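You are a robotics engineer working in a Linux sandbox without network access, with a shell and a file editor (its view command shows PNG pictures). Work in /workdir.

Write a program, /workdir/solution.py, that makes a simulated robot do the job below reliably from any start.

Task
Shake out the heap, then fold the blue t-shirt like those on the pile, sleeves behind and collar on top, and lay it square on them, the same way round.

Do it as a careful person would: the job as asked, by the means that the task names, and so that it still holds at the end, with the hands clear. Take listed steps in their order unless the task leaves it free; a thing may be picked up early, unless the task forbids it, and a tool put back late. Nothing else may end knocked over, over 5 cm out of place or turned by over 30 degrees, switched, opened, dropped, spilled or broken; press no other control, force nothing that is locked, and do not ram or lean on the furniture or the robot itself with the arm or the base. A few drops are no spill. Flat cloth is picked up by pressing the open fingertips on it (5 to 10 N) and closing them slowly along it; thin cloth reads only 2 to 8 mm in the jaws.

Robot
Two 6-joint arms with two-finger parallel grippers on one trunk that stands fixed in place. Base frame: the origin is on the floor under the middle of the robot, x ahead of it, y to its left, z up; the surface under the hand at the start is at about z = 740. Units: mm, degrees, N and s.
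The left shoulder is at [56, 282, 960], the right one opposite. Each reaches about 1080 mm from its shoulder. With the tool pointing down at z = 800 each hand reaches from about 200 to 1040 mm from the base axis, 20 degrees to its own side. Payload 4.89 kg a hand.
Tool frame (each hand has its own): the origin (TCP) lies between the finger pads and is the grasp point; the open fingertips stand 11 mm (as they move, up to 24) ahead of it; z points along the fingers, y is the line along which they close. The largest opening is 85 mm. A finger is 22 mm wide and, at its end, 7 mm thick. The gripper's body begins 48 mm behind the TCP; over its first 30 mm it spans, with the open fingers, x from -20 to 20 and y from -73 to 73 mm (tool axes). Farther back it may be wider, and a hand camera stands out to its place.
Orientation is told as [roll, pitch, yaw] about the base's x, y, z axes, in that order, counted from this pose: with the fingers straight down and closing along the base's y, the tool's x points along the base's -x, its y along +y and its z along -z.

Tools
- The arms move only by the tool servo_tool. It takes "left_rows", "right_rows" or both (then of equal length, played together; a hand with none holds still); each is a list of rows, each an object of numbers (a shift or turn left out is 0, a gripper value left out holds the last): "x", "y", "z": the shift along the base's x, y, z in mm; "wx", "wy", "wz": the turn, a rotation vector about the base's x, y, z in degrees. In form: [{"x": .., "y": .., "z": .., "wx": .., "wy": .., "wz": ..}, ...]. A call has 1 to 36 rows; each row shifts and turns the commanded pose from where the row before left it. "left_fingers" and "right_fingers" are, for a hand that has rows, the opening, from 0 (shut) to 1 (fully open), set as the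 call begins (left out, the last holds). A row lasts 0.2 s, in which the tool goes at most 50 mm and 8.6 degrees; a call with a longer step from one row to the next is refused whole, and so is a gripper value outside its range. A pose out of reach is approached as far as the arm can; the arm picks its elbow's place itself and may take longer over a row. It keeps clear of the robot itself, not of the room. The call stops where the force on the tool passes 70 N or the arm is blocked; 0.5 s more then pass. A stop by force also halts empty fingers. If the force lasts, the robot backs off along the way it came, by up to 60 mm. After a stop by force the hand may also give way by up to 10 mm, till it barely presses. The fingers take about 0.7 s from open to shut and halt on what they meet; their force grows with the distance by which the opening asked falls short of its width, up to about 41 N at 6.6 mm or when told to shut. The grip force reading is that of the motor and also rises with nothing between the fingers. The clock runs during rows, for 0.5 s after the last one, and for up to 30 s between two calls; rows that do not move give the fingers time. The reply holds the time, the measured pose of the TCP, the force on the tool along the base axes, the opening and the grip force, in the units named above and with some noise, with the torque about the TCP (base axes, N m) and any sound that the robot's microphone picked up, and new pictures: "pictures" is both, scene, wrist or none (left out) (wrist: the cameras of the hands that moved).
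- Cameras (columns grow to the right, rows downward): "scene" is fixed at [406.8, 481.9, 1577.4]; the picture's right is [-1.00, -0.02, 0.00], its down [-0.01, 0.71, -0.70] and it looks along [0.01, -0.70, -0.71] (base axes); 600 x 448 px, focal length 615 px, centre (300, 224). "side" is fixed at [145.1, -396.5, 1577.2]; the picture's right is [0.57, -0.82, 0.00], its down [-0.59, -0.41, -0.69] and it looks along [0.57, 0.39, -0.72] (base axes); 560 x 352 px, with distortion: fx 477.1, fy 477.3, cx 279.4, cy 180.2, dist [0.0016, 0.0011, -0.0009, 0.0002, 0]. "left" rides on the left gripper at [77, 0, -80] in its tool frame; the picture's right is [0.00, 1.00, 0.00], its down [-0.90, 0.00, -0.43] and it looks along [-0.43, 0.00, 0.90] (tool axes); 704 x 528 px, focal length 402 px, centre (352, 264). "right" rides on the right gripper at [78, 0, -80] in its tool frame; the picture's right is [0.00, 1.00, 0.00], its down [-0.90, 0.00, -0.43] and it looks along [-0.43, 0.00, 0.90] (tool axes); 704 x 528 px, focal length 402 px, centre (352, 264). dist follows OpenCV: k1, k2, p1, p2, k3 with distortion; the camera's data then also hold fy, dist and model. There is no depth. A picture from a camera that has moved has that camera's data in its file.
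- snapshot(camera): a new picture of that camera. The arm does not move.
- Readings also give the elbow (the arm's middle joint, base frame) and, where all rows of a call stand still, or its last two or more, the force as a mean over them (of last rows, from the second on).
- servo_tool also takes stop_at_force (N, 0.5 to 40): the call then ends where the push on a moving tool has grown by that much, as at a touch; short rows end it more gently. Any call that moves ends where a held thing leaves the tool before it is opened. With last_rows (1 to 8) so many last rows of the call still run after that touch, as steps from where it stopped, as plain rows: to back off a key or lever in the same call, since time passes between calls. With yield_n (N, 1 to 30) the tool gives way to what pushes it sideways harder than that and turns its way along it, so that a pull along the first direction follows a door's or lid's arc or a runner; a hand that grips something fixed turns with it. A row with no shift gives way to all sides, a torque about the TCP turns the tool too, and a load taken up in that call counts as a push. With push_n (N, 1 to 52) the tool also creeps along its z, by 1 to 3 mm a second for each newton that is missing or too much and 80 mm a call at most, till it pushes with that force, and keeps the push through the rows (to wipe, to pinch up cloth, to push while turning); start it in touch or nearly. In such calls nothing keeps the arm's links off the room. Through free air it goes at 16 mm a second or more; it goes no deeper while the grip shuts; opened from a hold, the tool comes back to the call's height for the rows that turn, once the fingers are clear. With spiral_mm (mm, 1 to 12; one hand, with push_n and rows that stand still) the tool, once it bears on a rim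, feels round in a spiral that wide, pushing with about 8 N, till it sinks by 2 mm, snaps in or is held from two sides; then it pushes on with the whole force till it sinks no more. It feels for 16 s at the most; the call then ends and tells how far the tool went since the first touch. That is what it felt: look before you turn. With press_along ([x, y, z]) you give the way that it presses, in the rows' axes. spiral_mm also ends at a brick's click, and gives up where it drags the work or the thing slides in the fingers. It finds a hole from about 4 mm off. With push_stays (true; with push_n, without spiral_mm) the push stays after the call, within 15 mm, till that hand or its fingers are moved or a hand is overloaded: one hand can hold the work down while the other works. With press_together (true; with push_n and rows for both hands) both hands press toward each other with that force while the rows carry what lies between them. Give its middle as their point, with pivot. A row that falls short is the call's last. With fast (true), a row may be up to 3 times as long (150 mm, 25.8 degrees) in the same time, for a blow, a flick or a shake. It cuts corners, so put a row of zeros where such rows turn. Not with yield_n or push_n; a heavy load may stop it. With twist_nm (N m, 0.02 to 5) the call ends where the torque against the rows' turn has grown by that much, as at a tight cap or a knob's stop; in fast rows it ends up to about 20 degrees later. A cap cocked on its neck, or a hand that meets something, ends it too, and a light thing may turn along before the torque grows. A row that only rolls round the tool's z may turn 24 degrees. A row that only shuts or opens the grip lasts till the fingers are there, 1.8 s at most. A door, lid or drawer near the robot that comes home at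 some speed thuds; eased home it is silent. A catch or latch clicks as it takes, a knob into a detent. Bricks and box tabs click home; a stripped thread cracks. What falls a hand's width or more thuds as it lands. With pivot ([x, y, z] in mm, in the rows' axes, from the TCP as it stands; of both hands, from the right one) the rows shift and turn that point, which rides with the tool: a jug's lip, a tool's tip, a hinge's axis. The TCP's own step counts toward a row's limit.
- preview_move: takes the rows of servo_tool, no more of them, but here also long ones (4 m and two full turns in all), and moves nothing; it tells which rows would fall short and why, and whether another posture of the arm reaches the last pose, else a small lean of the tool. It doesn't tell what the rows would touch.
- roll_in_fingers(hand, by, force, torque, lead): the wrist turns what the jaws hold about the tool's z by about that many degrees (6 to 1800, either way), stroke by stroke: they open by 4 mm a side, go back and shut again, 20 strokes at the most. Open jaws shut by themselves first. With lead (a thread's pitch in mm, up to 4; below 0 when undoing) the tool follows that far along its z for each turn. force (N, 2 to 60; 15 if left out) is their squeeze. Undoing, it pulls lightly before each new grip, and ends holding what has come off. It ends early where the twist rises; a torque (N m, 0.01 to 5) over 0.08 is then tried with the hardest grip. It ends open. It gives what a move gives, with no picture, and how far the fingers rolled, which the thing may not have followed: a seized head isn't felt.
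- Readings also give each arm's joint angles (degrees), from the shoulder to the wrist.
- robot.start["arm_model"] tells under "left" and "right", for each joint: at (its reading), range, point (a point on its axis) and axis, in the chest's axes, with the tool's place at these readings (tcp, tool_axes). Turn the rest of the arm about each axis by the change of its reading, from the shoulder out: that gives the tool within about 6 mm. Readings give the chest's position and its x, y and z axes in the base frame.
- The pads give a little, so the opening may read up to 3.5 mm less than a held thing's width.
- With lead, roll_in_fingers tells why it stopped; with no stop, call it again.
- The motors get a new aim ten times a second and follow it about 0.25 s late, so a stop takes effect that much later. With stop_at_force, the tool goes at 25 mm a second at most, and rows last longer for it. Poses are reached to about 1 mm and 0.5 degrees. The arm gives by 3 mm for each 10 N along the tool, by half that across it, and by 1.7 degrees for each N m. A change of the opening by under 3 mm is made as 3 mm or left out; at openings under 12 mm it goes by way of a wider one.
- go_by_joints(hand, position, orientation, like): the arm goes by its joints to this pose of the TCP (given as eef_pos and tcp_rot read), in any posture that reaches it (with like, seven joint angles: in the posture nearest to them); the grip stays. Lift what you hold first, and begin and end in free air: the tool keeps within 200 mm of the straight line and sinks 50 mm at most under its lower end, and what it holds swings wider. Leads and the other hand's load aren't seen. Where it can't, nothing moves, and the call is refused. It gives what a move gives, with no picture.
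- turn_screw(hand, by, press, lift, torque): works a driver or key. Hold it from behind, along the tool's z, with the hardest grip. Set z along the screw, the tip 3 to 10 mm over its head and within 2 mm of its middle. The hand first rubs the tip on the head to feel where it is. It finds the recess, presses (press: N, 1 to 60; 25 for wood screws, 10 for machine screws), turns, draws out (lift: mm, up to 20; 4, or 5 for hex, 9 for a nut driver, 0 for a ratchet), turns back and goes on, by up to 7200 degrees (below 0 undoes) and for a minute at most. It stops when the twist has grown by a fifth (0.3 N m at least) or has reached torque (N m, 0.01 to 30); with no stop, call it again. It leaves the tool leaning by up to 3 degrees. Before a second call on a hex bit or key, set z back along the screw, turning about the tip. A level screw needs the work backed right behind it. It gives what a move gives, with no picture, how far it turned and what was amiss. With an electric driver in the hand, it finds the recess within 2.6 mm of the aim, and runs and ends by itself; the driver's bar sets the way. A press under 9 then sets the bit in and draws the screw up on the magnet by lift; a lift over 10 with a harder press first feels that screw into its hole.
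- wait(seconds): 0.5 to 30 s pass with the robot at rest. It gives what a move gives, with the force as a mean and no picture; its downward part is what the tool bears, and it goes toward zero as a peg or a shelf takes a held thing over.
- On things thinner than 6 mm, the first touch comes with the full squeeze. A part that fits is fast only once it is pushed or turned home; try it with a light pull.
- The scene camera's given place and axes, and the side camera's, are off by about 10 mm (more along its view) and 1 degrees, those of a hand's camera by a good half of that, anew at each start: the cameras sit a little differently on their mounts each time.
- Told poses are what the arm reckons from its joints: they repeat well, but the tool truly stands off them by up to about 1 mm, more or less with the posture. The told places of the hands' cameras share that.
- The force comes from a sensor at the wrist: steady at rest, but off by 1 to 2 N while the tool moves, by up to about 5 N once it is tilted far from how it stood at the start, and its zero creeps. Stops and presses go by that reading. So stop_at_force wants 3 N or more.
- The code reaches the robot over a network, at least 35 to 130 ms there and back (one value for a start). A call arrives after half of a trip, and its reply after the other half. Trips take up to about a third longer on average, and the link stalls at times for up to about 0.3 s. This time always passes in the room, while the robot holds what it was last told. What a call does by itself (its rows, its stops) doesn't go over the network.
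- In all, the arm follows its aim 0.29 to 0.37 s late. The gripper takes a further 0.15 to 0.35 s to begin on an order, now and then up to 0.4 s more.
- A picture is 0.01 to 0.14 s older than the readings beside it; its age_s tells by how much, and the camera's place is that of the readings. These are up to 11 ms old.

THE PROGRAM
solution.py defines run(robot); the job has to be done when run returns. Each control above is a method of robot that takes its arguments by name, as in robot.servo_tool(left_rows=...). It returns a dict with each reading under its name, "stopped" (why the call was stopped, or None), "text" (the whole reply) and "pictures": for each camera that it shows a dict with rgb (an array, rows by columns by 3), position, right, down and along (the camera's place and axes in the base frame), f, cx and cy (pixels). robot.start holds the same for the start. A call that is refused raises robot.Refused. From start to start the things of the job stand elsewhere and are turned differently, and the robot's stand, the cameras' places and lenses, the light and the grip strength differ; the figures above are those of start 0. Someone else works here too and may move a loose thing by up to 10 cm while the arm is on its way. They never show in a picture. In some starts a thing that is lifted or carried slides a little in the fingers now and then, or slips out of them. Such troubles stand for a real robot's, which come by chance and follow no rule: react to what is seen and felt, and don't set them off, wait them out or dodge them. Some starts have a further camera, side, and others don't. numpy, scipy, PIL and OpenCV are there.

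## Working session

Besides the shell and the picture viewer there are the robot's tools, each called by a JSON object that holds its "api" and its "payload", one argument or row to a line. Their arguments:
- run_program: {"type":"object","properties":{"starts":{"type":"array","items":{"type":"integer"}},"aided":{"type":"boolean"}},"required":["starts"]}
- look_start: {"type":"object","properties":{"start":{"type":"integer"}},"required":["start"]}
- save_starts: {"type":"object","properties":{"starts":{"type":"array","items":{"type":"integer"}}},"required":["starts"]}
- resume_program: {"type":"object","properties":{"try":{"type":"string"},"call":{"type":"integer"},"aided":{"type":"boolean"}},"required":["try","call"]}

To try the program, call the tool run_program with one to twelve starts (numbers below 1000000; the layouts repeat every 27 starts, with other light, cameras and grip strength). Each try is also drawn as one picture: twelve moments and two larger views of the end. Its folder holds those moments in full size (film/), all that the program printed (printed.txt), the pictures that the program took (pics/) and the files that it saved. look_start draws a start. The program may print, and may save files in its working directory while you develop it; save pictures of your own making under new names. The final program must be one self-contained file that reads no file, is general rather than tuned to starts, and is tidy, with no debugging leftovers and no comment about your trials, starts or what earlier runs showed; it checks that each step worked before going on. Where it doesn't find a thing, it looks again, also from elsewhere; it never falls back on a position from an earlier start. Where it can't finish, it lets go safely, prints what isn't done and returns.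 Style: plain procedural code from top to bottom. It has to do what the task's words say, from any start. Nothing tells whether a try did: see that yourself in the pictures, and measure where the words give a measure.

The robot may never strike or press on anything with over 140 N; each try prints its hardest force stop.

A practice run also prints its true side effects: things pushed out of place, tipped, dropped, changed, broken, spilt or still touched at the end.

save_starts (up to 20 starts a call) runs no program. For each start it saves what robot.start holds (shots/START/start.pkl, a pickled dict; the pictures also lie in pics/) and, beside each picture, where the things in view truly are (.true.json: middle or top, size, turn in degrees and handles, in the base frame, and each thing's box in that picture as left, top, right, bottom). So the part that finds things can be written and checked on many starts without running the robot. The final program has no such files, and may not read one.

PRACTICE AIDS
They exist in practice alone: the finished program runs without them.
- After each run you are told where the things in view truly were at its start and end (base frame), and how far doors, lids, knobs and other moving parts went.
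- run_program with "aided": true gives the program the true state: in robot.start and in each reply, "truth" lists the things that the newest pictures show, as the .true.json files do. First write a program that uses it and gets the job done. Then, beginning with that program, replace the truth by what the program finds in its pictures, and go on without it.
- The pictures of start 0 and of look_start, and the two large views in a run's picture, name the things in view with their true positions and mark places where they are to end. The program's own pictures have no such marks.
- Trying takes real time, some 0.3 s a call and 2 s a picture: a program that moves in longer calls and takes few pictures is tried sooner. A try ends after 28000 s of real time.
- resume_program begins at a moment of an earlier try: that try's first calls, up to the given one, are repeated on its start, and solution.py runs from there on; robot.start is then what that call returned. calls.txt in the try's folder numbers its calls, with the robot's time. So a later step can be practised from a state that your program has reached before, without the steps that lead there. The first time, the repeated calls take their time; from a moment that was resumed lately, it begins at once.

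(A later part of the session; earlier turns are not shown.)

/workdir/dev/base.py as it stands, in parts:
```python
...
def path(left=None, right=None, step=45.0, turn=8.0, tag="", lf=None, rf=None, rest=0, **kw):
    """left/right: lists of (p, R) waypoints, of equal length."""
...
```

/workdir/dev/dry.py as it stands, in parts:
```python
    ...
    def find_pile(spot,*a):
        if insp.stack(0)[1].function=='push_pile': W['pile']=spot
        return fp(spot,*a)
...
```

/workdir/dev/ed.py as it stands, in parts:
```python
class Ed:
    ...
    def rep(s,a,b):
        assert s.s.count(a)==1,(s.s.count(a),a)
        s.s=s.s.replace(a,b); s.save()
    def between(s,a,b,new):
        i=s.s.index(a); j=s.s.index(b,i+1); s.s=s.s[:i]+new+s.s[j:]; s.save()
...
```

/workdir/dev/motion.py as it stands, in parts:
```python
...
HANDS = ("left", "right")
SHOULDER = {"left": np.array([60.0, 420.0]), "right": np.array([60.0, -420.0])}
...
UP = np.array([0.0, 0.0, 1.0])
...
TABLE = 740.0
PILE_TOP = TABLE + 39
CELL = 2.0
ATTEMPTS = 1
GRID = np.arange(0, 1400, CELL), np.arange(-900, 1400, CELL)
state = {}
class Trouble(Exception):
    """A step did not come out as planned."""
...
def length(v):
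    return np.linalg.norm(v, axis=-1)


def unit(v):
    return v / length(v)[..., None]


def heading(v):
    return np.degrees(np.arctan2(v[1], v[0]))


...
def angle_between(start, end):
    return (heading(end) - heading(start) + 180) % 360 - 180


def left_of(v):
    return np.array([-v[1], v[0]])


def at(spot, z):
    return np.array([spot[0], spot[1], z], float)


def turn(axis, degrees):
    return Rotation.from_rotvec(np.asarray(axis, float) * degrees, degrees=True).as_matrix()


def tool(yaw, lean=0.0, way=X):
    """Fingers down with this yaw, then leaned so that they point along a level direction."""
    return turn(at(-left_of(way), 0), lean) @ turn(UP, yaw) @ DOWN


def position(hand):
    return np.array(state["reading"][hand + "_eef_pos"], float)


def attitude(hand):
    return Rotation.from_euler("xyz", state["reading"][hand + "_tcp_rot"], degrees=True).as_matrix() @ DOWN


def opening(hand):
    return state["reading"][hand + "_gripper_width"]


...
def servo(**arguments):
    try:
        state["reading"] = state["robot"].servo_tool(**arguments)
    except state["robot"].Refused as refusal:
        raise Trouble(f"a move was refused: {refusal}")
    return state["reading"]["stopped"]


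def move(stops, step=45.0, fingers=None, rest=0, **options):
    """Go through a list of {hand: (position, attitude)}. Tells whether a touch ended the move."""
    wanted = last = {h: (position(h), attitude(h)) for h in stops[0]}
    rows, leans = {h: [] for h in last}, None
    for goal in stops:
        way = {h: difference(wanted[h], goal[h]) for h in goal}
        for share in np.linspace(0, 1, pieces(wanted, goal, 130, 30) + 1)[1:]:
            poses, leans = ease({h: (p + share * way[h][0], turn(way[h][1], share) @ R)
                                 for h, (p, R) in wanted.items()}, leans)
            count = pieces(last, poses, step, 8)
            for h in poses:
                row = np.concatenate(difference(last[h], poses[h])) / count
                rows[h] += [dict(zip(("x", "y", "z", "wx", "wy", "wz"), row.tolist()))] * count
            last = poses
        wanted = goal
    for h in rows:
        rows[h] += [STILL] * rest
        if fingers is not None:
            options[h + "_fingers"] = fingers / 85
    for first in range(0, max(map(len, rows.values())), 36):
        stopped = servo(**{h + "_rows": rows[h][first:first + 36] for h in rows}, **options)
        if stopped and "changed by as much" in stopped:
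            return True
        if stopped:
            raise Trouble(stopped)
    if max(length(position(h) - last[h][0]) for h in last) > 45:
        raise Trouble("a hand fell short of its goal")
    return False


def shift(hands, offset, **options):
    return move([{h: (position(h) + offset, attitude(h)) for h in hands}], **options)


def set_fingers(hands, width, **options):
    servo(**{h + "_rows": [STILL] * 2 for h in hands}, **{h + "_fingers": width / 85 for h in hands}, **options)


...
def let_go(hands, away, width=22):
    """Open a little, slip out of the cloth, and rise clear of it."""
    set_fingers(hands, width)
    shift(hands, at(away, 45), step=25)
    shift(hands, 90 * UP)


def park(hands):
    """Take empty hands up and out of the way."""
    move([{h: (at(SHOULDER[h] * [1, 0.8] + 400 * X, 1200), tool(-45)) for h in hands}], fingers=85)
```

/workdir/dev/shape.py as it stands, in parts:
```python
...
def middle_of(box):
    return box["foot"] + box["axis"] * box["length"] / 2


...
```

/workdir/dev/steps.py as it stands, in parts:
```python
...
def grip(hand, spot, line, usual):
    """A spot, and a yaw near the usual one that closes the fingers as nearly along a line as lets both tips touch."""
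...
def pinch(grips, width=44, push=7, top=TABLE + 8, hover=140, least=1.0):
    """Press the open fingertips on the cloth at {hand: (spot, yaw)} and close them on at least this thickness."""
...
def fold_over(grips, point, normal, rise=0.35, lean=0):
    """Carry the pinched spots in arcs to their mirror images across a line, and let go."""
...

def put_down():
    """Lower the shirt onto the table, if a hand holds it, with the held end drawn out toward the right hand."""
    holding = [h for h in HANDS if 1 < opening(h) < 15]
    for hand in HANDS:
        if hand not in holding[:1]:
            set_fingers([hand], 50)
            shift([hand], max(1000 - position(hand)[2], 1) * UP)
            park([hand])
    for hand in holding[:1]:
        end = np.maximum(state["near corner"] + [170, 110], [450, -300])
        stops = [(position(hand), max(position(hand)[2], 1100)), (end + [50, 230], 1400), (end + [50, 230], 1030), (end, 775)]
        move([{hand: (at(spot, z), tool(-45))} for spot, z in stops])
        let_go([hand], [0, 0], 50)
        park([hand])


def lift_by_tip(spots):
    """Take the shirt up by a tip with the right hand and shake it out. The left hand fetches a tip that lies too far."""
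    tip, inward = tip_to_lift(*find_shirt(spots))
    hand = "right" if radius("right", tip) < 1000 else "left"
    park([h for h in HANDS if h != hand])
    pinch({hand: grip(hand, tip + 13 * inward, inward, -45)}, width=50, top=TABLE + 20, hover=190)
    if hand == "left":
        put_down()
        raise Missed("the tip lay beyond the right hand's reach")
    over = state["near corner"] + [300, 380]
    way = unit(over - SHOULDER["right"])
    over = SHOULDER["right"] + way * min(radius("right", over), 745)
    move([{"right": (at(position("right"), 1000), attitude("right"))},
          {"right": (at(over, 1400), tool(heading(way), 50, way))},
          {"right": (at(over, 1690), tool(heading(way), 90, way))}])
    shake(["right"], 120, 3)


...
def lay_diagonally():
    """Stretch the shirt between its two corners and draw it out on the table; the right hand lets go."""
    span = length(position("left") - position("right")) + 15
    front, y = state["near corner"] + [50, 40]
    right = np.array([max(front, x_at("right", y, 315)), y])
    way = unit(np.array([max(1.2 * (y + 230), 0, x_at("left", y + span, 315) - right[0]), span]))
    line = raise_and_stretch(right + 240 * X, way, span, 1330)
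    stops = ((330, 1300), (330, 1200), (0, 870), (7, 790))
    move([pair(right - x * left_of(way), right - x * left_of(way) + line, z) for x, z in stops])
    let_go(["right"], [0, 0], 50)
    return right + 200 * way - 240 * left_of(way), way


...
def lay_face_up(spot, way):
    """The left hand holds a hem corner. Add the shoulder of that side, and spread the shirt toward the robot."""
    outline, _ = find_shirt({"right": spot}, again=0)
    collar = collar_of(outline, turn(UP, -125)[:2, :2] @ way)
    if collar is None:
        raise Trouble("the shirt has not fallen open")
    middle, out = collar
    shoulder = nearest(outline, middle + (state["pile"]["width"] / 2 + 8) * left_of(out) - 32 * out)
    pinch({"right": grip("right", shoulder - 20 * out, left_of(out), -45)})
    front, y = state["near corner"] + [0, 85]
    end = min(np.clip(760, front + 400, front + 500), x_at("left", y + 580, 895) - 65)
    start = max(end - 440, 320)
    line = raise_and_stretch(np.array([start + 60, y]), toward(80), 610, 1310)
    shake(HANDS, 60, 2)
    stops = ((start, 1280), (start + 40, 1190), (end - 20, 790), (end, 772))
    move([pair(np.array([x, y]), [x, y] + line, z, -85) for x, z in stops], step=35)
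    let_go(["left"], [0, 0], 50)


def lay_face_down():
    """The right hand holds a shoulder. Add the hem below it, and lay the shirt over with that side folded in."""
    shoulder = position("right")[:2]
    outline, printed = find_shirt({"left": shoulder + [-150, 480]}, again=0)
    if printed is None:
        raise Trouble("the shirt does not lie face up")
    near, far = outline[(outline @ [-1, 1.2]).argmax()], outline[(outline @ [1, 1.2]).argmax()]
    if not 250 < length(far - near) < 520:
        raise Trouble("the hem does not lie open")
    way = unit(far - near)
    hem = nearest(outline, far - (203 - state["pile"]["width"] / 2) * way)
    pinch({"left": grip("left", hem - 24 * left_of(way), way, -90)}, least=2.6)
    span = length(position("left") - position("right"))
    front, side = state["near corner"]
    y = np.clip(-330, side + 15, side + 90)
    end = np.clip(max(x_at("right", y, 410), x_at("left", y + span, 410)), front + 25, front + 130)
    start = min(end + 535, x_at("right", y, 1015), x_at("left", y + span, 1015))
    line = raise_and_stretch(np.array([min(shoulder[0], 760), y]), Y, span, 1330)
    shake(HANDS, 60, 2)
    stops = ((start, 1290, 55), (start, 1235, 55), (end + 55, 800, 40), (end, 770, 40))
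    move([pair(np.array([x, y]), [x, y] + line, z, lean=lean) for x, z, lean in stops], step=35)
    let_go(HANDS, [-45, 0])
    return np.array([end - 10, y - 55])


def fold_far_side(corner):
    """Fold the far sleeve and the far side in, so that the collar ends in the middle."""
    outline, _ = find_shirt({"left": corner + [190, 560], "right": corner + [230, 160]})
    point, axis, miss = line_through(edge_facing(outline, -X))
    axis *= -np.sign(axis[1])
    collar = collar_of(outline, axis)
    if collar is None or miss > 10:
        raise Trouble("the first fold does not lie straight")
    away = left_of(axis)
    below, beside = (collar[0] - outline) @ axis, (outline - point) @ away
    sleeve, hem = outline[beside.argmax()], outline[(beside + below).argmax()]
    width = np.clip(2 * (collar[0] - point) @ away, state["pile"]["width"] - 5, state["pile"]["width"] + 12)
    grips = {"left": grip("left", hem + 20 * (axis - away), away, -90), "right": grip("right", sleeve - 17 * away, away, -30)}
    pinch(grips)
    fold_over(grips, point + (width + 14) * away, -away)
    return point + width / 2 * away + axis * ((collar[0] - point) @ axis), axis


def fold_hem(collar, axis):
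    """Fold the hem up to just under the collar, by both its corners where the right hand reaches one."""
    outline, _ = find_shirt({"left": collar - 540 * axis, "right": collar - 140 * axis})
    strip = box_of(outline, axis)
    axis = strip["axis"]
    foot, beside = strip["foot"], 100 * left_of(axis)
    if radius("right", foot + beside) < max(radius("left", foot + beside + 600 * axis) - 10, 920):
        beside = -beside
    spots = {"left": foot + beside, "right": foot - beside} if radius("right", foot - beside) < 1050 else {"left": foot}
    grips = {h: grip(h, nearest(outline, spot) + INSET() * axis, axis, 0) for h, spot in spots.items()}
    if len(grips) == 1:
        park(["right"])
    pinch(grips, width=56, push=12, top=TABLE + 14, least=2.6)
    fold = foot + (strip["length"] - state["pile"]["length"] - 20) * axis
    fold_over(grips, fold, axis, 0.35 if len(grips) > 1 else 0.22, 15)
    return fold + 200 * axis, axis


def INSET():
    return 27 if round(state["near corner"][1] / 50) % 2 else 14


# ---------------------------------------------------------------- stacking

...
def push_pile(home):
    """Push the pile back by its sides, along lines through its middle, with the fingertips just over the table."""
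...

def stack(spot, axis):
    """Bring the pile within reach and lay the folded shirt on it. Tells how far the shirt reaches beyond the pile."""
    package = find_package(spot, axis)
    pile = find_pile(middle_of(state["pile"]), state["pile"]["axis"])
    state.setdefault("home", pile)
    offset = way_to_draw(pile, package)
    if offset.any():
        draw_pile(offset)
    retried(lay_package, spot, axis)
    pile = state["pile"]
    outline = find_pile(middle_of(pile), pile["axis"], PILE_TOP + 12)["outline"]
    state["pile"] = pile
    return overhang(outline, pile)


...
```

```bash
cd /workdir/dev; cat dbg.py mk.sh dry.py fake.py off.py ed.py fin.py prof.py tops.py
```

```text
# ---- development only
import time, pickle, inspect
T0 = time.time(); SKIP = "run retried inspect_logged look_closely servo move take main".split()
def log(*a):
    with open("log.txt", "a") as f:
        f.write(" ".join(str(np.round(x, 1).tolist() if isinstance(x, (np.ndarray, float)) else x) for x in a) + "\n")
def where():
    return "/".join(f.function for f in inspect.stack(0)[2:12][::-1] if f.function not in SKIP and f.function[0] not in "<_")
def shirt_truth(r):
    return [(t["own_corners"], t["neck"], t["top_z"], t["corners"]) if "own_corners" in t else (t["centre"], t["yaw"]) for t in r.get("truth") or [] if "shirt" in t["name"]]
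def keep():
    return {k: v for k, v in state.items() if k not in ("robot", "reading", "views")}
class Logged:
    def __init__(s, robot):
        s.r = robot; s.n = 0; s.k = 0; s.start = robot.start; s.Refused = robot.Refused
    def note(s, r, tag):
        s.n += 1
        log("#%d" % s.n, tag, "t=%.1f real=%.0f" % (r["time_s"], time.time() - T0), "STOP " + r["stopped"][:90] if r.get("stopped") else "")
        for h in HANDS:
            log("    ", h, r[h + "_eef_pos"], r[h + "_tcp_rot"], "F", r[h + "_contact_force"], "w", r[h + "_gripper_width"], r[h + "_finger_force"], r[h + "_joint angles"])
        extra = [l for l in r.get("text", "").split("\n") if not l.startswith(("time_s", "left", "right", "chest", "stopped in row"))]
        if extra: log("     text", " | ".join(extra)[:400])
        return r
    def servo_tool(s, **a): return s.note(s.r.servo_tool(**a), where())
    def wait(s, **a): return s.note(s.r.wait(**a), where())
    def snapshot(s, camera):
        r = s.r.snapshot(camera=camera); s.n += 1; s.k += 1
        name = "v_%03d_%s" % (s.k, camera)
        pickle.dump(dict(r["pictures"][camera], truth=r.get("truth"), where=where(), state=keep(), reading={k: v for k, v in state["reading"].items() if k != "pictures"}), open(name + ".pkl", "wb"))
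        log("#%d" % s.n, "snap", name, where(), shirt_truth(r))
        return r
PICS = []
def draw(marks=()):
    name, im, a = PICS[-1]
    for p, d in marks:
        q = [tuple(int(v) for v in (np.array(im.shape[1::-1]) - 1 - (cells_of(np.asarray(x)[:2]) - a)[::-1])) for x in (p - d, p + d)]
        cv2.line(im, *q, (0, 0, 255), 2)
    cv2.imwrite(name, im)
_inspect = look_closely
def inspect_logged(spots, heights, pick, again=2):
    patch, printed = _inspect(spots, heights, pick, again)
    col, seen = top_view(state["views"], heights[-1])
    im = np.clip(col[..., ::-1] * 190, 0, 255).astype(np.uint8); im[~seen] = 90
    im[patch & ~grown(patch, -2)] = (0, 255, 0)
    a = np.maximum(cells_of(state["near corner"] - [120, 60]), 0); b = cells_of(state["far corner"])
    im = np.ascontiguousarray(im[a[0]:b[0], a[1]:b[1]][::-1, ::-1])
    w = where()
    cv2.putText(im, "%d %s" % (len(PICS), w[-60:]), (3, 14), 0, 0.45, (0, 0, 255), 1)
    PICS.append(("top_%02d.png" % len(PICS), im, a)); draw()
    log("INSPECT", len(PICS) - 1, w, "area", int(patch.sum() * 4), "print", int(printed.sum() * 4), "views", len(state["views"]))
    return patch, printed
look_closely = inspect_logged
_pinch = pinch
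def pinch(grips, *a, **k):
    draw([(s, 20 * toward(y + 90)) for s, y in grips.values()])
    log("PINCH", {h: (np.round(s).tolist(), round(y)) for h, (s, y) in grips.items()})
    return _pinch(grips, *a, **k)
_box_of = box_of
def box_of(*a):
    b = _box_of(*a)
    log("BOX", where(), "foot", b["foot"], "mid", middle_of(b), "axis %.1f w %.0f l %.0f" % (heading(b["axis"]), b["width"], b["length"]))
    return b
_run = run
def run(robot):
    _run(Logged(robot))
def side_views(tag):
    pile = state["pile"]; m = middle_of(pile); ax = pile["axis"]
    for d, dist, z in ((left_of(ax), 330, 880),):
        eye = at(m - dist * d, z); sight = unit(at(m, 790) - eye)
        R0 = tool(heading(d) + 180); R = Rotation.align_vectors([sight], [R0 @ unit(np.array([-0.43, 0, 0.9]))])[0].as_matrix() @ R0
        R0 = tool(heading(d)); R = Rotation.align_vectors([sight], [R0 @ unit(np.array([-0.43, 0, 0.9]))])[0].as_matrix() @ R0
        try:
            move([{"right": (eye - R @ CAMERA_AT + 60 * UP, R)}], fingers=85, rest=1)
        except Trouble as t: log("side view", t)
        cv2.imwrite("side_%s_%d.png" % (tag, z), take("right")["rgb"][..., ::-1])
    park(["right"])
_push_pile = push_pile
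def push_pile(home):
    side_views("a")
    _push_pile(home)
cd /workdir/dev; cat motion.py see.py shape.py steps.py "$@" > ../solution.py; python3 -m pyflakes ../solution.py 2>/dev/null; python3 -c "import ast;ast.parse(open('/workdir/solution.py').read())"
"""dry run of the whole program with made-up outlines"""
from off import *
from fake import Fake
import inspect as insp, time
def shirt():
    half=[(78,0),(120,35),(365,165),(270,275),(228,255),(235,670)]
    notch=[(l,27*(1-(l/78)**2)) for l in np.linspace(-78,78,13)[1:-1]]
    return np.array([(-l,s) for l,s in half[::-1]]+notch+half,float)   # +l: B side
def one(s,loud=False):
    g=load('motion','see','shape','steps'); st=g['state']; c=np.array(LAY[s],float)
    toward,left_of,unit,heading,filled,position=(g[k] for k in 'toward left_of unit heading filled position'.split())
    W=dict(pile=np.array(PILE[s][:2],float),pa=toward(PILE[s][2]+90),stage='heap')
    def place(P,origin,out,flip=1): return origin+P[:,:1]*flip*left_of(out)-P[:,1:]*out
    def folded(L,w=135): return np.array([(-w,L),(-w,35),(-78,0)]+[(l,27*(1-(l/78)**2)) for l in np.linspace(-78,78,13)[1:-1]]+[(78,0),(w,35),(w,L)],float)
    def half(point,normal):
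        return (np.dstack(np.meshgrid(*g['GRID'],indexing='ij'))-point)@normal>0
    def inspect(spots,heights,pick,again=2):
        g['look'](spots); who=[f.function for f in insp.stack(0)]
        cloth=filled(place(folded(351),W['pile']+175*W['pa'],W['pa'])); pr=cloth&False
        if 'lift_by_tip' in who:
            m=c+[270,390]; cloth|=filled(np.array([m+105*toward(a) for a in range(0,360,20)]))|filled(m+np.array([(0,-50),(-60,-140),(-100,-120),(-50,0)]))
        elif 'lay_face_up' in who:
            spot,way=W['A']; A=spot-200*way+310*left_of(way); out=toward(heading(way)-131)
            cloth|=filled(place(shirt(),A+160*out+348*left_of(out),out))&half(A,-left_of(way))
        elif 'lay_face_down' in who:
            S=position('right')[:2]; m=filled(place(shirt(),S+[-138,-60],-g['Y'])); cloth|=m; pr=m
        elif 'fold_far_side' in who:
            e=W['e']; cloth|=filled(place(shirt(),e+[138,0],-g['Y']))&half(e,g['X'])
        elif 'fold_hem' in who: cloth|=filled(place(folded(670,138),W['e']+[138,0],-g['Y']))
        elif 'find_shirt' in who:
            cloth|=filled(place(folded(352,138),W['e']+[138,0],-g['Y'])) if 'up' not in W else filled(place(folded(355,138),W['up'][0]+355*W['up'][1],W['up'][1]))
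        st['views']=[]
        p=pick(cloth); return p,pr&p
    def wrap(name,after=None,before=None):
        f=g[name]
        def w(*a,**k):
            if before: before(*a)
            r=f(*a,**k)
            if after: after(r,*a)
            return r
        g[name]=w
    def sight(spot,az,d):
        R=g['tool'](az,66,toward(az)); g['move']([{'left':(spot-d*R[:,2],R)}],fingers=85,rest=2)
        return position('left'),position('right')-[0,0,755]
    g.update(look_closely=inspect,take=lambda h:{'hand':h},white_of=lambda v:1,rough_table=lambda v:np.r_[c,c+[700,1220]],fit_table=lambda v,e:e,check_unmoved=lambda *a:0,sight_lowest_corner=sight,find_both=lambda v:(W['pile'],c+[270,390]))
    wrap('lay_diagonally',lambda r:W.update(A=r)); wrap('lay_face_down',lambda r:W.update(e=r))
    wrap('lay_package',lambda r,p,axis:W.update(up=(p*0-999,axis)))
    wrap('draw_pile',None,lambda o:(W.update(pile=W['pile']+o),print('  draw',o.round())))
    fp=g['find_pile']
    def find_pile(spot,*a):
        if insp.stack(0)[1].function=='push_pile': W['pile']=spot
        return fp(spot,*a)
    g['find_pile']=find_pile
    gr=g['grip']
    def grip(h,spot,line,usual):
        r=gr(h,spot,line,usual); ch=(r[1]+90-heading(line)+90)%180-90
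        if abs(ch)>12: print('  grip turned',round(ch),h,spot.round(),insp.stack(0)[1].function)
        return r
    g['grip']=grip
    rs=g['raise_and_stretch']
    def ras(right,way,span,*a): f.taut=span; return rs(right,way,span,*a)
    g['raise_and_stretch']=ras
    f=Fake(g,loud=loud); print('layout',s,c,PILE[s]); t=time.time(); g['run'](f); print('  sim %.0f s, cpu %.0f'%(f.t,time.time()-t))
if __name__=='__main__':
    a=sys.argv[1:]; loud='v' in a; a=[int(x) for x in a if x!='v']
    for s in a or LAY: one(s,loud)
"""Kinematic stand-in for dry runs of the motion code."""
import sys, numpy as np, os
from scipy.spatial.transform import Rotation as Rot
DOWN = np.diag([-1.0, 1.0, -1.0]); M = np.diag([1.0, -1, 1])
def roll(h, p, R):
    if h == "right": p, R = M @ p, M @ R @ M
    a = R[:, 2]; w = p - 242 * a - [60, 420, 960]
    out = np.sqrt(max(w[0] ** 2 + w[1] ** 2 - 134 ** 2, 1)); sw = np.arctan2(w[1], w[0]) + np.arctan2(134, out)
    side = np.array([-np.sin(sw), np.cos(sw), 0]); link = np.cross(a, side); link /= np.linalg.norm(link)
    return np.degrees(np.arctan2(np.cross(link, R[:, 0]) @ a, -link @ R[:, 0])), np.degrees(np.arccos(a @ side))
class Fake:
    class Refused(Exception): pass
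    def __init__(s, g, L=(600, 270, 1050), R=(600, -270, 1050), loud=False):
        s.p = {"left": np.array(L, float), "right": np.array(R, float)}; s.R = {h: DOWN.copy() for h in s.p}; s.w = {h: 85.0 for h in s.p}; s.t = 0; s.g = g; s.loud = loud
        s.start = s.read(); s.floor = 767; s.taut = 770
    def read(s, stopped=None):
        r = dict(time_s=s.t, stopped=stopped, text="", pictures={})
        for h in s.p:
            r[h + "_eef_pos"] = s.p[h].round(1).tolist(); r[h + "_tcp_rot"] = Rot.from_matrix(s.R[h] @ DOWN).as_euler("xyz", degrees=True).round(2).tolist()
            r[h + "_contact_force"] = [0, 0, 0]; r[h + "_gripper_width"] = s.w[h]; r[h + "_finger_force"] = 0
        return r
    def wait(s, seconds): s.t += seconds; return s.read()
    def servo_tool(s, **a):
        import inspect
        n = max(len(a.get(h + "_rows", [])) for h in s.p); assert 1 <= n <= 36
        worst = np.array([0, 999, 999, 0, 0, 0, 0.]); stopped = None
        for h in s.p:
            if h + "_fingers" in a: s.w[h] = max(4, 85 * a[h + "_fingers"])
        for i in range(n):
            for h in s.p:
                if h + "_rows" in a:
                    r = a[h + "_rows"][i]; d = np.array([r.get(k, 0) for k in "xyz"]); w = np.array([r.get("w" + k, 0) for k in "xyz"])
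                    k = 3 if a.get("fast") else 1
                    assert np.linalg.norm(d) <= 50 * k and np.linalg.norm(w) <= 8.6 * k
                    s.p[h] = s.p[h] + d; s.R[h] = Rot.from_rotvec(w, degrees=True).as_matrix() @ s.R[h]
                    if "stop_at_force" in a and d[2] < -5 and s.p[h][2] < s.floor: s.p[h][2] = s.floor; stopped = "changed by as much"
            if a.get("stop_at_force", 9) < 4 and np.linalg.norm(s.p["left"] - s.p["right"]) > s.taut:
                e = s.p["left"] - s.p["right"]; e *= (1 - s.taut / np.linalg.norm(e)) / 2; s.p["left"] -= e; s.p["right"] += e; stopped = "changed by as much"
            q = {h: s.g["posture"](h, s.p[h], s.R[h]) for h in s.p}; ro = {h: roll(h, s.p[h], s.R[h]) for h in s.p}
            worst = np.array([max(worst[0], *(q[h][0] for h in q)), min(worst[1], *(q[h][0] for h in q)), min(worst[2], s.g["gaps"](q["left"][1], q["right"][1]).min()), max(worst[3], *(abs(ro[h][0]) for h in q)),
                              max(worst[4], *(abs(ro[h][1] - 90) for h in q)), max(worst[5], *(s.g["overreach"](*q[h])[3:5].max() for h in q)), max(worst[6], *(s.g["overreach"](*q[h])[2] for h in q))])
            s.t += 0.2
            if stopped: break
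        s.t += 0.5
        r = s.read(stopped)
        bad = [k for k, b in zip("far near gap roll flat wall low".split(), [worst[0] > 810, worst[1] < 185, worst[2] < 98, worst[3] > 170, worst[4] > 75, worst[5] > 12, worst[6] > 12]) if b]
        if bad or s.loud:
            print("  %5.1f n=%2d" % (s.t, n), "/".join(f.function for f in inspect.stack(0)[2:6][::-1]), worst.round().astype(int).tolist(), *(str(np.round(r[h + k]).astype(int).tolist()) for h in s.p for k in ("_eef_pos", "_tcp_rot")), *bad)
        return r
"""offline helpers: load module, build views from saved pictures"""
import pickle, sys, glob, json, numpy as np, cv2
sys.path.insert(0,'/workdir/dev')
from mont import mont
LAY={22:(200,-422),24:(300,-422),0:(215,-450),1:(245,-580),2:(400,-615),3:(395,-420),4:(505,-325),5:(452,-585),6:(340,-280),7:(350,30),8:(448,-155),9:(295,-528),10:(408,-430),11:(445,-545),12:(445,-370),13:(398,-320),14:(243,-380),15:(495,-495),16:(405,-328),17:(295,-130),18:(548,-467),19:(195,-527),20:(445,-530),21:(288,-643),23:(300,-120),25:(492,-515),26:(365,-75)}
def load(*files):
    g={}
    exec("".join(open('/workdir/dev/'+f+'.py').read() for f in files),g)
    g['state'].update(mount={h:np.zeros(6) for h in g['HANDS']},white={h:1.0 for h in g['HANDS']})
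    return g
class Replay:
    def __init__(s,p): s.p=p
    def snapshot(s,camera): return {"pictures":{camera:s.p}}
def view(g,f,hand=None):
    p=pickle.load(open(f,'rb'))
    hand=hand or p.get('hand') or ('left' if f.endswith(('left.pkl','_l.pkl')) else 'right')
    g['state'].update(robot=Replay(p),reading=p['reading'])
    v=g['take'](hand); v['truth']=p.get('truth'); return v
def show(g,colours,box,marks=(),lines=(),text='',seen=None,zoom=1):
    im=np.clip(colours[...,::-1]*190,0,255).astype(np.uint8).copy()
    if seen is not None: im[~seen]//=3
    a=g['cells_of'](np.array(box[:2])); b=g['cells_of'](np.array(box[2:]))
    a=np.maximum(a,0); im=np.ascontiguousarray(im[a[0]:b[0],a[1]:b[1]][::-1,::-1]); b=a+im.shape[:2]
    im=cv2.resize(im,None,fx=zoom,fy=zoom,interpolation=cv2.INTER_CUBIC)
    def px(p):
        c=(np.asarray(p,float)[...,:2]-g['spots_of']([0,0]))/g['CELL']
        return np.rint(np.stack([(b[1]-0.5-c[...,1])*zoom,(b[0]-0.5-c[...,0])*zoom],-1)).astype(np.int32)
    for l in lines: cv2.polylines(im,[px(l)],True,(0,255,0),1)
    for name,p in marks:
        q=tuple(map(int,px(p))); col=(0,0,255) if name[:1].isupper() else (0,255,255)
        cv2.circle(im,q,2,col,-1); cv2.putText(im,name,(q[0]+4,q[1]),0,0.4,col,1)
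    cv2.putText(im,str(text),(3,14),0,0.5,(0,0,255),1)
    return im
def truth(s):
    return json.load(open(glob.glob('/workdir/shots/%d/pics/*scene.true.json'%(s%27))[0]))['things']

LAY={k:(round(x/50)*50,round((y+22)/50)*50-22) for k,(x,y) in LAY.items()}
LAY[0]=(250,-472); LAY[9]=(300,-522); LAY[15]=(500,-472); LAY=dict(sorted(LAY.items()))

PILE={0:(530,508,-105),1:(477,382,-91),2:(709,338,-100),3:(621,598,-91),4:(791,655,-92),5:(736,370,-83),6:(630,691,-93),7:(584,997,-94),8:(727,800,-97),9:(607,440,-85),10:(724,529,-94),11:(713,455,-98),12:(759,574,-81),13:(639,619,-85),14:(564,581,-95),19:(543,438,-99),20:(738,429,-88),21:(533,332,-84),22:(412,550,-89),24:(546,522,-83),25:(785,472,-86),26:(563,943,-90),
15:(790,500,-90),16:(690,640,-90),17:(590,840,-90),18:(810,510,-80),23:(590,840,-90)}
class Ed:
    def __init__(s,f): s.f=f; s.s=open(f).read()
    def rep(s,a,b):
        assert s.s.count(a)==1,(s.s.count(a),a)
        s.s=s.s.replace(a,b); s.save()
    def between(s,a,b,new):
        i=s.s.index(a); j=s.s.index(b,i+1); s.s=s.s[:i]+new+s.s[j:]; s.save()
    def save(s): open(s.f,'w').write(s.s)
"""fin.py RUN starts: strip, package and stack with their rectangles"""
from off import *
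g=load('motion','see','shape'); st=g['state']
globals().update({k:g[k] for k in 'length unit heading cloth_in patches outline_of spots_of grown top_view left_of X Y box_of middle_of collar_of sample at filled'.split()})
def rect(b):
    a,s=b['axis'],left_of(b['axis'])*b['width']/2
    return np.array([b['foot']+s,b['foot']-s,b['foot']-s+a*b['length'],b['foot']+s+a*b['length']])
def crop(V,b,z,text,marks=(),size=235):
    a=b['axis']; m=middle_of(b); u,v=np.meshgrid(np.arange(size,-size,-1.0),np.arange(200,-200,-1.0),indexing='ij')
    P=np.dstack([m+u[...,None]*a+v[...,None]*left_of(a),np.full(u.shape,z)]); im=np.zeros(P.shape,np.float32); best=np.full(u.shape,9.)
    for w in V:
        c,seen=sample(w,P); sl=length(P[...,:2]-w['eye'][:2])/500; k=seen&(sl<best); im[k]=c[k]; best[k]=sl[k]
    im=np.ascontiguousarray(np.clip((im[...,::-1]*0.9)**0.7*255,0,255).astype(np.uint8))
    px=lambda p:np.rint(np.stack([200-(p-m)@left_of(a),size-(p-m)@a],-1)).astype(np.int32)
    cv2.polylines(im,[px(rect(b))],True,(0,255,0),1)
    for p in marks: cv2.circle(im,tuple(map(int,px(np.array(p[:2])))),3,(0,255,255),-1)
    cv2.putText(im,text,(3,16),0,0.55,(0,0,255),2); return im
ims=[]
for s in sys.argv[2].split(','):
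    r=glob.glob('/workdir/runs/%s_start%s'%(sys.argv[1],s))[0]; F=sorted(glob.glob(r+'/v_*.pkl')); P=[pickle.load(open(f,'rb')) for f in F]; W=[p['where'] for p in P]
    def group(key,first=False):
        k=[i for i,w in enumerate(W) if key(w)]
        if not k: return None
        j=[k[-1]]
        while j[0]-1 in k: j.insert(0,j[0]-1)
        st.update(P[j[-1]]['state']); return j,[view(g,F[i]) for i in j]
    row=[]
    G=group(lambda w:'lay_package/find_package' in w)
    if G:
        j,V=G; cl=cloth_in(V,[752])[0]&~grown(filled(st['pile']['outline']),10); b=box_of(outline_of(patches(cl)[0]),-Y)
        row.append(crop(V,b,752,'%s pkg %.0fx%.0f ax %.1f'%(s,b['width'],b['length'],heading(b['axis']))))
        n=j[-1]
        for name,key in (('laid',lambda i,w:'find_pile' in w and 'push' not in w),('end',lambda i,w:'find_pile' in w and 'push' in w)):
            k=[i for i,w in enumerate(W) if i>n and key(i,w)]
            if not k: continue
            k=[i for i in k if i>=k[-1]-(name=='laid')]; st.update(P[k[0]]['state']); V=[view(g,F[i]) for i in k]; b=st['pile']
            T=P[k[-1]]['truth'] or []; t=[x for x in T if 'own_corners' in x]
            if name=='end': b=st['home']
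            row.append(crop(V,b,793,'%s %s top %s'%(s,name,t[0]['top_z'] if t else ''),t[0]['corners']+[t[0]['neck']] if t else ()))
    ims+=row+[np.zeros((470,400,3),np.uint8)]*(3-len(row))
mont(ims,'/workdir/dev/m.png',6,320,376)
from off import *
g=load('motion','see','shape'); st=g['state']
globals().update({k:g[k] for k in 'length unit heading cloth_in patches outline_of spots_of grown top_view left_of X Y box_of middle_of collar_of sample at filled line_through edge_facing'.split()})
def pr(o,org,ax,ss):
    s=(org-o)@ax; l=(o-org)@left_of(ax)
    return ' '.join('%4.0f/%-4.0f'%(l[abs(s-t)<3].min(),l[abs(s-t)<3].max()) if (abs(s-t)<3).any() else '   -    ' for t in ss)
for run in sys.argv[1].split(','):
  for r in sorted(glob.glob('/workdir/runs/%s_start*'%run)):
    F=sorted(glob.glob(r+'/v_*.pkl'))[14:]; P=[pickle.load(open(f,'rb')) for f in F]; W=[p['where'] for p in P]
    def stage(key,z,skip=True):
        k=[i for i,w in enumerate(W) if key(w)]
        if not k: return None
        j=[k[-1]]
        while j[0]-1 in k: j.insert(0,j[0]-1)
        st.update(P[j[-1]]['state']); cl=cloth_in([view(g,F[i]) for i in j],z)[0]
        if skip: cl=cl&~grown(filled(st['pile']['outline']),10)
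        return outline_of(patches(cl)[0])
    o=stage(lambda w:'fold_far_side/find_shirt' in w,[744])
    if o is None: continue
    print(r[-11:])
    p,ax,_=line_through(edge_facing(o,-X)); ax*=-np.sign(ax[1]); c=collar_of(o,ax)
    if c is None: continue
    print('  down ',pr(o,c[0],ax,(70,160,340,480,620)),'collar tilt %.1f'%g['angle_between'](ax,c[1]),'line %.0f'%((p-c[0])@left_of(ax)))
    o=stage(lambda w:'fold_hem/find_shirt' in w,[744])
    if o is None: continue
    b=box_of(o,ax); c=collar_of(o,ax)
    if c: print('  strip',pr(o,c[0],ax,(70,160,340,480,620)),'collar tilt %.1f'%g['angle_between'](ax,c[1]),'box %.1f'%g['angle_between'](ax,b['axis']),'len %.0f'%b['length'])
    o=stage(lambda w:'find_package' in w,[748])
    if o is None: continue
    b=box_of(o,ax); c=collar_of(o,ax); e=line_through(edge_facing(o,-ax))[1]; e=left_of(e)*np.sign(left_of(e)@ax)
    if c: print('  pack ',pr(o,c[0],ax,(70,160,240,310)),'collar tilt %.1f'%g['angle_between'](ax,c[1]),'box %.1f'%g['angle_between'](ax,b['axis']),'foot %.1f'%g['angle_between'](ax,e),'len %.0f'%b['length'])
    n=max(i for i,w in enumerate(W) if 'find_package' in w); k=[i for i,w in enumerate(W) if i>n and 'find_pile' in w and 'push' not in w]
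    if not k: continue
    st.update(P[k[0]]['state']); b=st['pile']; o=outline_of(patches(cloth_in([view(g,F[k[0]])],[793])[0])[0]); c=collar_of(o,b['axis']); top=b['foot']+b['axis']*b['length']
    print('  laid ',pr(o,top,b['axis'],(70,160,240,310)),'collar',c and ((c[0]-top)@np.stack([b['axis'],left_of(b['axis'])],1)).round(),c and round(g['angle_between'](b['axis'],c[1]),1),'foot %.0f'%((box_of(o,b['axis'])['foot']-b['foot'])@b['axis']))
import sys,glob,cv2,numpy as np
from mont import mont
# tops.py RUN starts(comma) picks(comma substrings or indices) width
run=sys.argv[1]; starts=sys.argv[2].split(','); idx=[int(i) for i in sys.argv[3].split(',')]; w=int(sys.argv[4]) if len(sys.argv)>4 else 470
ims=[]
for s in starts:
    F=sorted(glob.glob('/workdir/runs/%s_start%s/top_*.png'%(run,s)))
    for i in idx:
        im=cv2.imread(F[i]) if -len(F)<=i<len(F) else np.zeros((410,640,3),np.uint8)
        cv2.putText(im,s,(3,40),0,0.8,(0,255,255),2); ims.append(im)
mont(ims,'/workdir/dev/m.png',int(sys.argv[5]) if len(sys.argv)>5 else len(idx),w,w*410//640)
```

```bash
cd /workdir/dev; python3 prof.py 035; python3 fin.py 035 4,18,22,1
```

```text
/035_start1
  down  -139/224  -139/351  -140/225  -139/213  -137/201  collar tilt -1.6 line -138
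  strip -138/134  -142/134  -141/139  -141/145  -138/142  collar tilt -0.9 box -1.0 len 674
  pack  -142/145  -142/145  -142/146  -144/142  collar tilt -2.1 box 0.3 foot 3.8 len 337
  laid  -152/143  -151/140  -143/142  -138/138  collar [3. 0.] 2.0 foot -5
035_start18
  down  -124/277  -121/371  -118/248  -120/248  -126/239  collar tilt -8.8 line -120
  strip -125/128  -121/131  -113/139  -110/150  -112/150  collar tilt -8.7 box -2.3 len 682
  pack  -130/127  -120/132  -117/137  -118/144  collar tilt -8.9 box -2.8 foot 2.0 len 349
  laid  -133/156  -141/143  -134/134  -132/133  collar [ 6. 14.] 3.3 foot 1
035_start22
  down  -138/228  -138/361  -134/232  -136/232  -140/234  collar tilt -1.8 line -136
  strip -137/133  -139/137  -138/137  -138/140  -140/131  collar tilt -1.6 box -0.2 len 678
  pack  -131/145  -125/154  -119/162  -114/168  collar tilt -7.2 box -5.0 foot -0.9 len 346
  laid  -138/150  -140/145  -137/139  -139/135  collar [4. 2.] 1.9 foot -5
/035_start4
  down  -139/241  -139/367  -139/243  -139/242  -140/244  collar tilt -3.2 line -139
  strip -138/128  -133/131  -130/142  -126/146  -124/148  collar tilt -4.6 box -2.0 len 680
  pack  -136/150  -130/151  -125/155  -119/160  collar tilt -7.1 box -3.5 foot -1.3 len 348
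  laid  -133/163  -137/149  -135/141  -132/133  collar [14.  5.] 4.1 foot 5
```

View /workdir/dev/m.png

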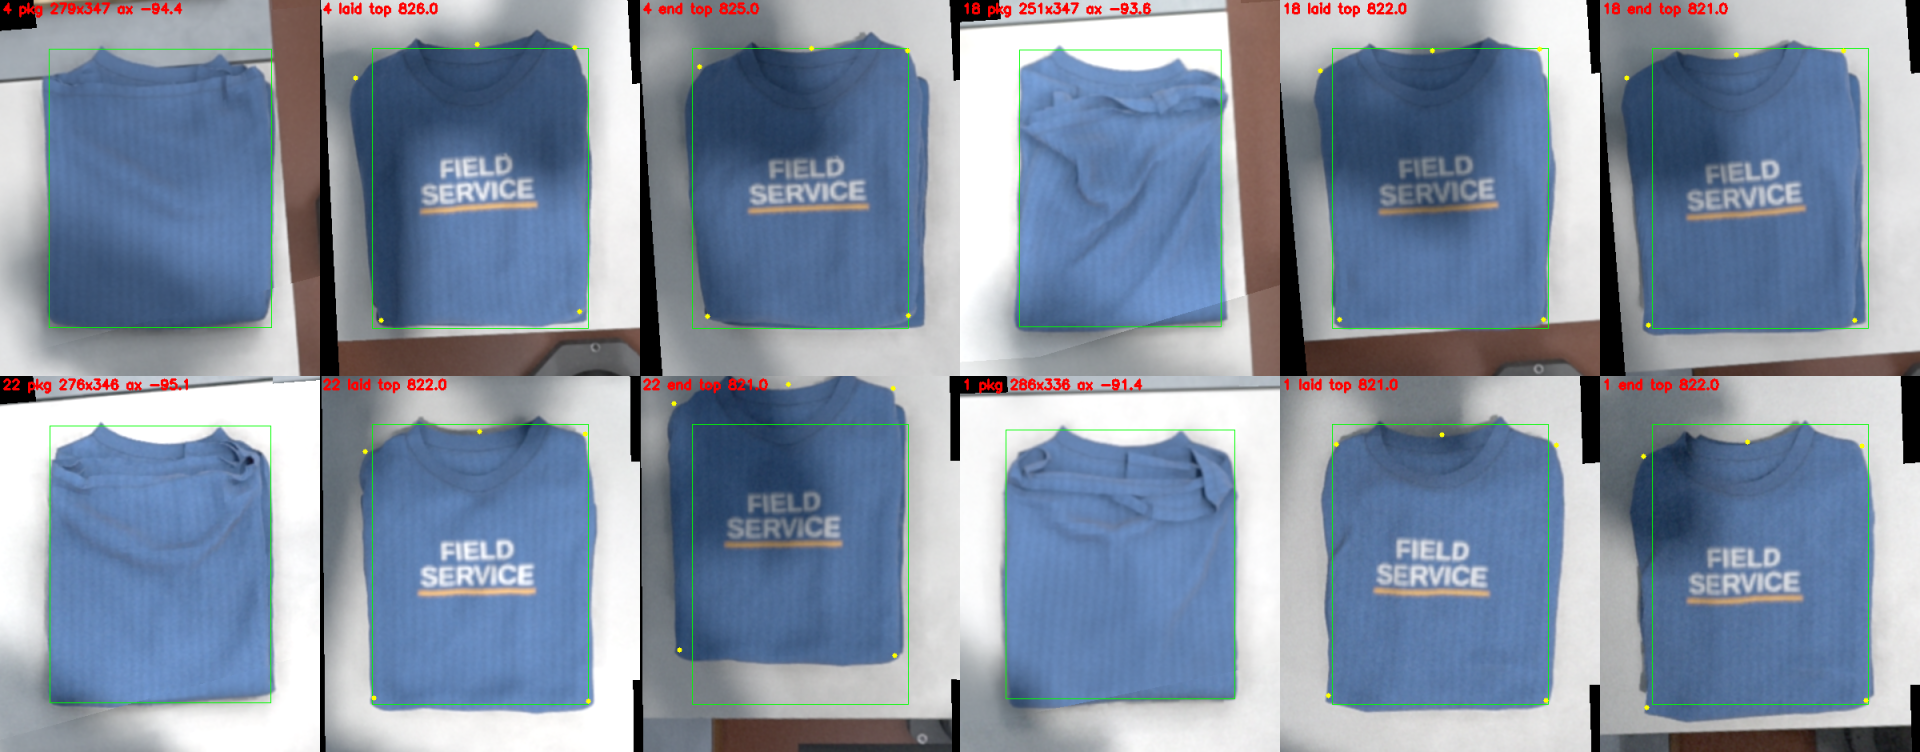

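```bash
cd /workdir/dev; for f in motion see shape steps; do cp $f.py old/${f}_035.py; done
cat > /tmp/e.py <<'EOF'
import sys; sys.path.insert(0,'/workdir/dev')
from ed import Ed
m=Ed('motion.py')
m.rep("ATTEMPTS = 1","ATTEMPTS = 8")
m.between("    for first in range(0, max(map(len, rows.values())), 36):","def shift(",'''    for first in range(0, max(map(len, rows.values())), 36):
        part = {h: rows[h][first:first + 36] for h in rows}
        ends = {h: position(h) + [sum(row.get(k, 0) for row in part[h]) for k in "xyz"] for h in rows}
        stopped = servo(**{h + "_rows": part[h] for h in rows}, **options)
        if stopped and "changed by as much" in stopped:
            return True
        if stopped or max(length(position(h) - ends[h]) for h in rows) > 45:
            raise Trouble(stopped or "a hand fell short of its goal")
    return False


''')
m.rep('''    move([{h: (at(SHOULDER[h] * [1, 0.8] + 400 * X, 1200), tool(-45)) for h in hands}], fingers=85)
''','''    y = {"left": np.clip(state["far corner"][1] - 320, 300, 640), "right": -500}
    move([{h: (np.array([420, y[h], 1280.0]), tool(-45)) for h in hands}], fingers=85)
''')
s=Ed('steps.py')
s.rep("(0, 870), (7, 790))","(0, 870), (0, 830))")
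s.rep('''(state["pile"]["width"] / 2 + 8) * left_of(out)''','''(state["pile"]["width"] / 2 - 2) * left_of(out)''')
s.rep('''far - (203 - state["pile"]["width"] / 2) * way''','''far - (208 - state["pile"]["width"] / 2) * way''')
s.between("def put_down():","def lift_by_tip",'''def holding():
    return [h for h in HANDS if 1 < opening(h) < 15]


def put_down():
    """Empty the hands. A hanging shirt is lowered so that its held end sticks out toward the right hand."""
    carrier = [h for h in holding() if h == "left" or position(h)[2] > 850][:1]
    for hand in sorted(set(HANDS) - set(carrier)):
        set_fingers([hand], 50)
        shift([hand], max(1000 - position(hand)[2], 1) * UP)
        park([hand])
    for hand in carrier:
        end = np.maximum(state["near corner"] + [170, 110], [450, -300])
        over = end + [50, 230]
        stops = ((position(hand), max(position(hand)[2], 1100)), (over, 1400), (over, 1030), (end, 775))
        move([{hand: (at(spot, z), tool(-45))} for spot, z in stops])
        let_go([hand], [0, 0], 50)
        park([hand])


''')
s.between('    width = np.clip(2 * (collar[0] - point) @ away','def fold_hem','''    neck, width = point + axis * ((collar[0] - point) @ axis), state["pile"]["width"]
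    top = neck + (14 + np.clip(2 * (collar[0] - neck) @ away, width - 22, width - 6)) * away
    bottom = neck + (14 + width - 4) * away - below.max() * axis
    grips = {"left": grip("left", hem + 20 * (axis - away), away, -90), "right": grip("right", sleeve - 17 * away, away, -30)}
    pinch(grips)
    fold_over(grips, top, left_of(unit(bottom - top)))
    return collar[0], axis


''')
s.rep("INSET() * axis","14 * axis")
s.between("def INSET():","# ---------------------------------------------------------------- stacking","")
s.between("def push_pile(home):","def stack(",'''def push_pile(home):
    """Push the pile back by its sides, along lines through its middle, with the fingertips just over the table."""
    for pushes_left in range(4, -1, -1):
        pile = state["pile"]
        axis, twist = pile["axis"], angle_between(pile["axis"], home["axis"])
        middle = pile["foot"] + axis * home["length"] / 2
        offset = middle_of(home) - middle
        if length(offset) < 28 or not pushes_left:
            break
        normal = max((axis, -axis, left_of(axis), -left_of(axis)), key=lambda side: side @ offset)
        depth, slant = (home["length"], 0) if abs(normal @ axis) > 0.5 else (home["width"], 0.4)
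        way = normal + np.clip(offset @ left_of(normal) / (offset @ normal), -slant, slant) * left_of(normal)
        lever, twisting = -depth / 2 * way - 17 * normal, turn(UP, twist)
        spot, goal = middle + lever, middle + (offset @ normal) * way + twisting[:2, :2] @ lever
        R = tool((heading(normal) + 135) % 180 - 135, 28, normal)
        move([{"left": (at(spot - 28 * normal, TABLE + z), R)} for z in (190, 110)], fingers=85)
        if not shift(["left"], -91 * UP, stop_at_force=8):
            move([{"left": (at(spot, TABLE + 19), R)}, {"left": (at(goal, TABLE + 19), twisting @ R)}], step=16)
        move([{"left": (position("left") + at(-25 * normal, up), attitude("left"))} for up in (0, 130)])
        find_pile(middle_of(home), home["axis"], PILE_TOP + 12)
    if length(offset) > 40 or abs(twist) > 20:
        raise Trouble("the pile is not back in its place")


''')
EOF
python3 /tmp/e.py; python3 dry.py 2>&1 | grep -v "^Starting\|^overh" | head -150
```

```text
layout 0 [ 250. -472.] (530, 508, -105)
  draw [ 101. -377.]
  sim 216 s, cpu 1
layout 1 [ 250. -572.] (477, 382, -91)
  draw [ 155. -280.]
  sim 216 s, cpu 1
layout 2 [ 400. -622.] (709, 338, -100)
  draw [ -4. -20.]
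  sim 208 s, cpu 1
layout 3 [ 400. -422.] (621, 598, -91)
  draw [  78. -310.]
  sim 218 s, cpu 1
layout 4 [ 500. -322.] (791, 655, -92)
  grip turned -60 right [ 999. -196.] fold_far_side
  draw [ -91. -369.]
  sim 225 s, cpu 1
layout 5 [ 450. -572.] (736, 370, -83)
  draw [ -46. -111.]
  sim 216 s, cpu 1
layout 6 [ 350. -272.] (630, 691, -93)
  draw [  59. -385.]
  sim 220 s, cpu 1
layout 7 [350.  28.] (584, 997, -94)
  grip turned -60 right [815. 197.] lay_face_up
  grip turned -45 right [885. 152.] fold_far_side
  draw [ -81. -463.]
  grip turned 25 right [630. 332.] lay_package
  sim 229 s, cpu 1
layout 8 [ 450. -172.] (727, 800, -97)
  grip turned 65 right [860. 107.] lay_face_up
  grip turned -50 right [949. -49.] fold_far_side
  grip turned 45 right [501. 444.] fold_hem
  draw [ -56. -436.]
  sim 227 s, cpu 1
layout 9 [ 300. -522.] (607, 440, -85)
  draw [  83. -171.]
  sim 215 s, cpu 1
layout 10 [ 400. -422.] (724, 529, -94)
  draw [ -38. -217.]
  sim 217 s, cpu 1
layout 11 [ 450. -522.] (713, 455, -98)
  draw [ -43. -101.]
  sim 215 s, cpu 1
layout 12 [ 450. -372.] (759, 574, -81)
  grip turned 20 right [703. 270.] fold_hem
  draw [ -69. -323.]
  sim 220 s, cpu 1
layout 13 [ 400. -322.] (639, 619, -85)
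  draw [  48. -347.]
  sim 218 s, cpu 1
layout 14 [ 250. -372.] (564, 581, -95)
  draw [ 123. -263.]
  sim 217 s, cpu 1
layout 15 [ 500. -472.] (790, 500, -90)
  grip turned -60 right [ 999. -271.] fold_far_side
  grip turned 15 right [755. 218.] fold_hem
  draw [ -86. -224.]
  sim 221 s, cpu 1
layout 16 [ 400. -322.] (690, 640, -90)
  draw [  -0. -350.]
  sim 221 s, cpu 1
layout 17 [ 300. -122.] (590, 840, -90)
  grip turned -35 right [905.   4.] fold_far_side
  grip turned 55 right [459. 494.] fold_hem
  draw [  23. -439.]
  sim 225 s, cpu 1
layout 18 [ 550. -472.] (810, 510, -80)
  grip turned -70 right [1049. -272.] fold_far_side
  grip turned 30 right [803. 218.] fold_hem
  draw [ -50. -367.]
  sim 220 s, cpu 1
layout 19 [ 200. -522.] (543, 438, -99)
  draw [ 108. -280.]
  sim 217 s, cpu 1
layout 20 [ 450. -522.] (738, 429, -88)
  draw [ -49. -142.]
  sim 216 s, cpu 1
layout 21 [ 300. -622.] (533, 332, -84)
  draw [ 123. -170.]
  sim 214 s, cpu 1
layout 22 [ 200. -422.] (412, 550, -89)
  draw [ 242. -403.]
  sim 218 s, cpu 1
layout 23 [ 300. -122.] (590, 840, -90)
  grip turned -35 right [905.   4.] fold_far_side
  grip turned 55 right [459. 494.] fold_hem
  draw [  23. -439.]
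  sim 225 s, cpu 1
layout 24 [ 300. -422.] (546, 522, -83)
  draw [ 142. -264.]
  sim 217 s, cpu 1
layout 25 [ 500. -522.] (785, 472, -86)
  grip turned -55 right [ 999. -321.] fold_far_side
  draw [ -90. -212.]
  sim 221 s, cpu 1
layout 26 [350. -72.] (563, 943, -90)
  grip turned -25 right [793. 153.] lay_face_up
  grip turned -50 right [929.  52.] fold_far_side
  draw [ -67. -425.]
  sim 226 s, cpu 1
```

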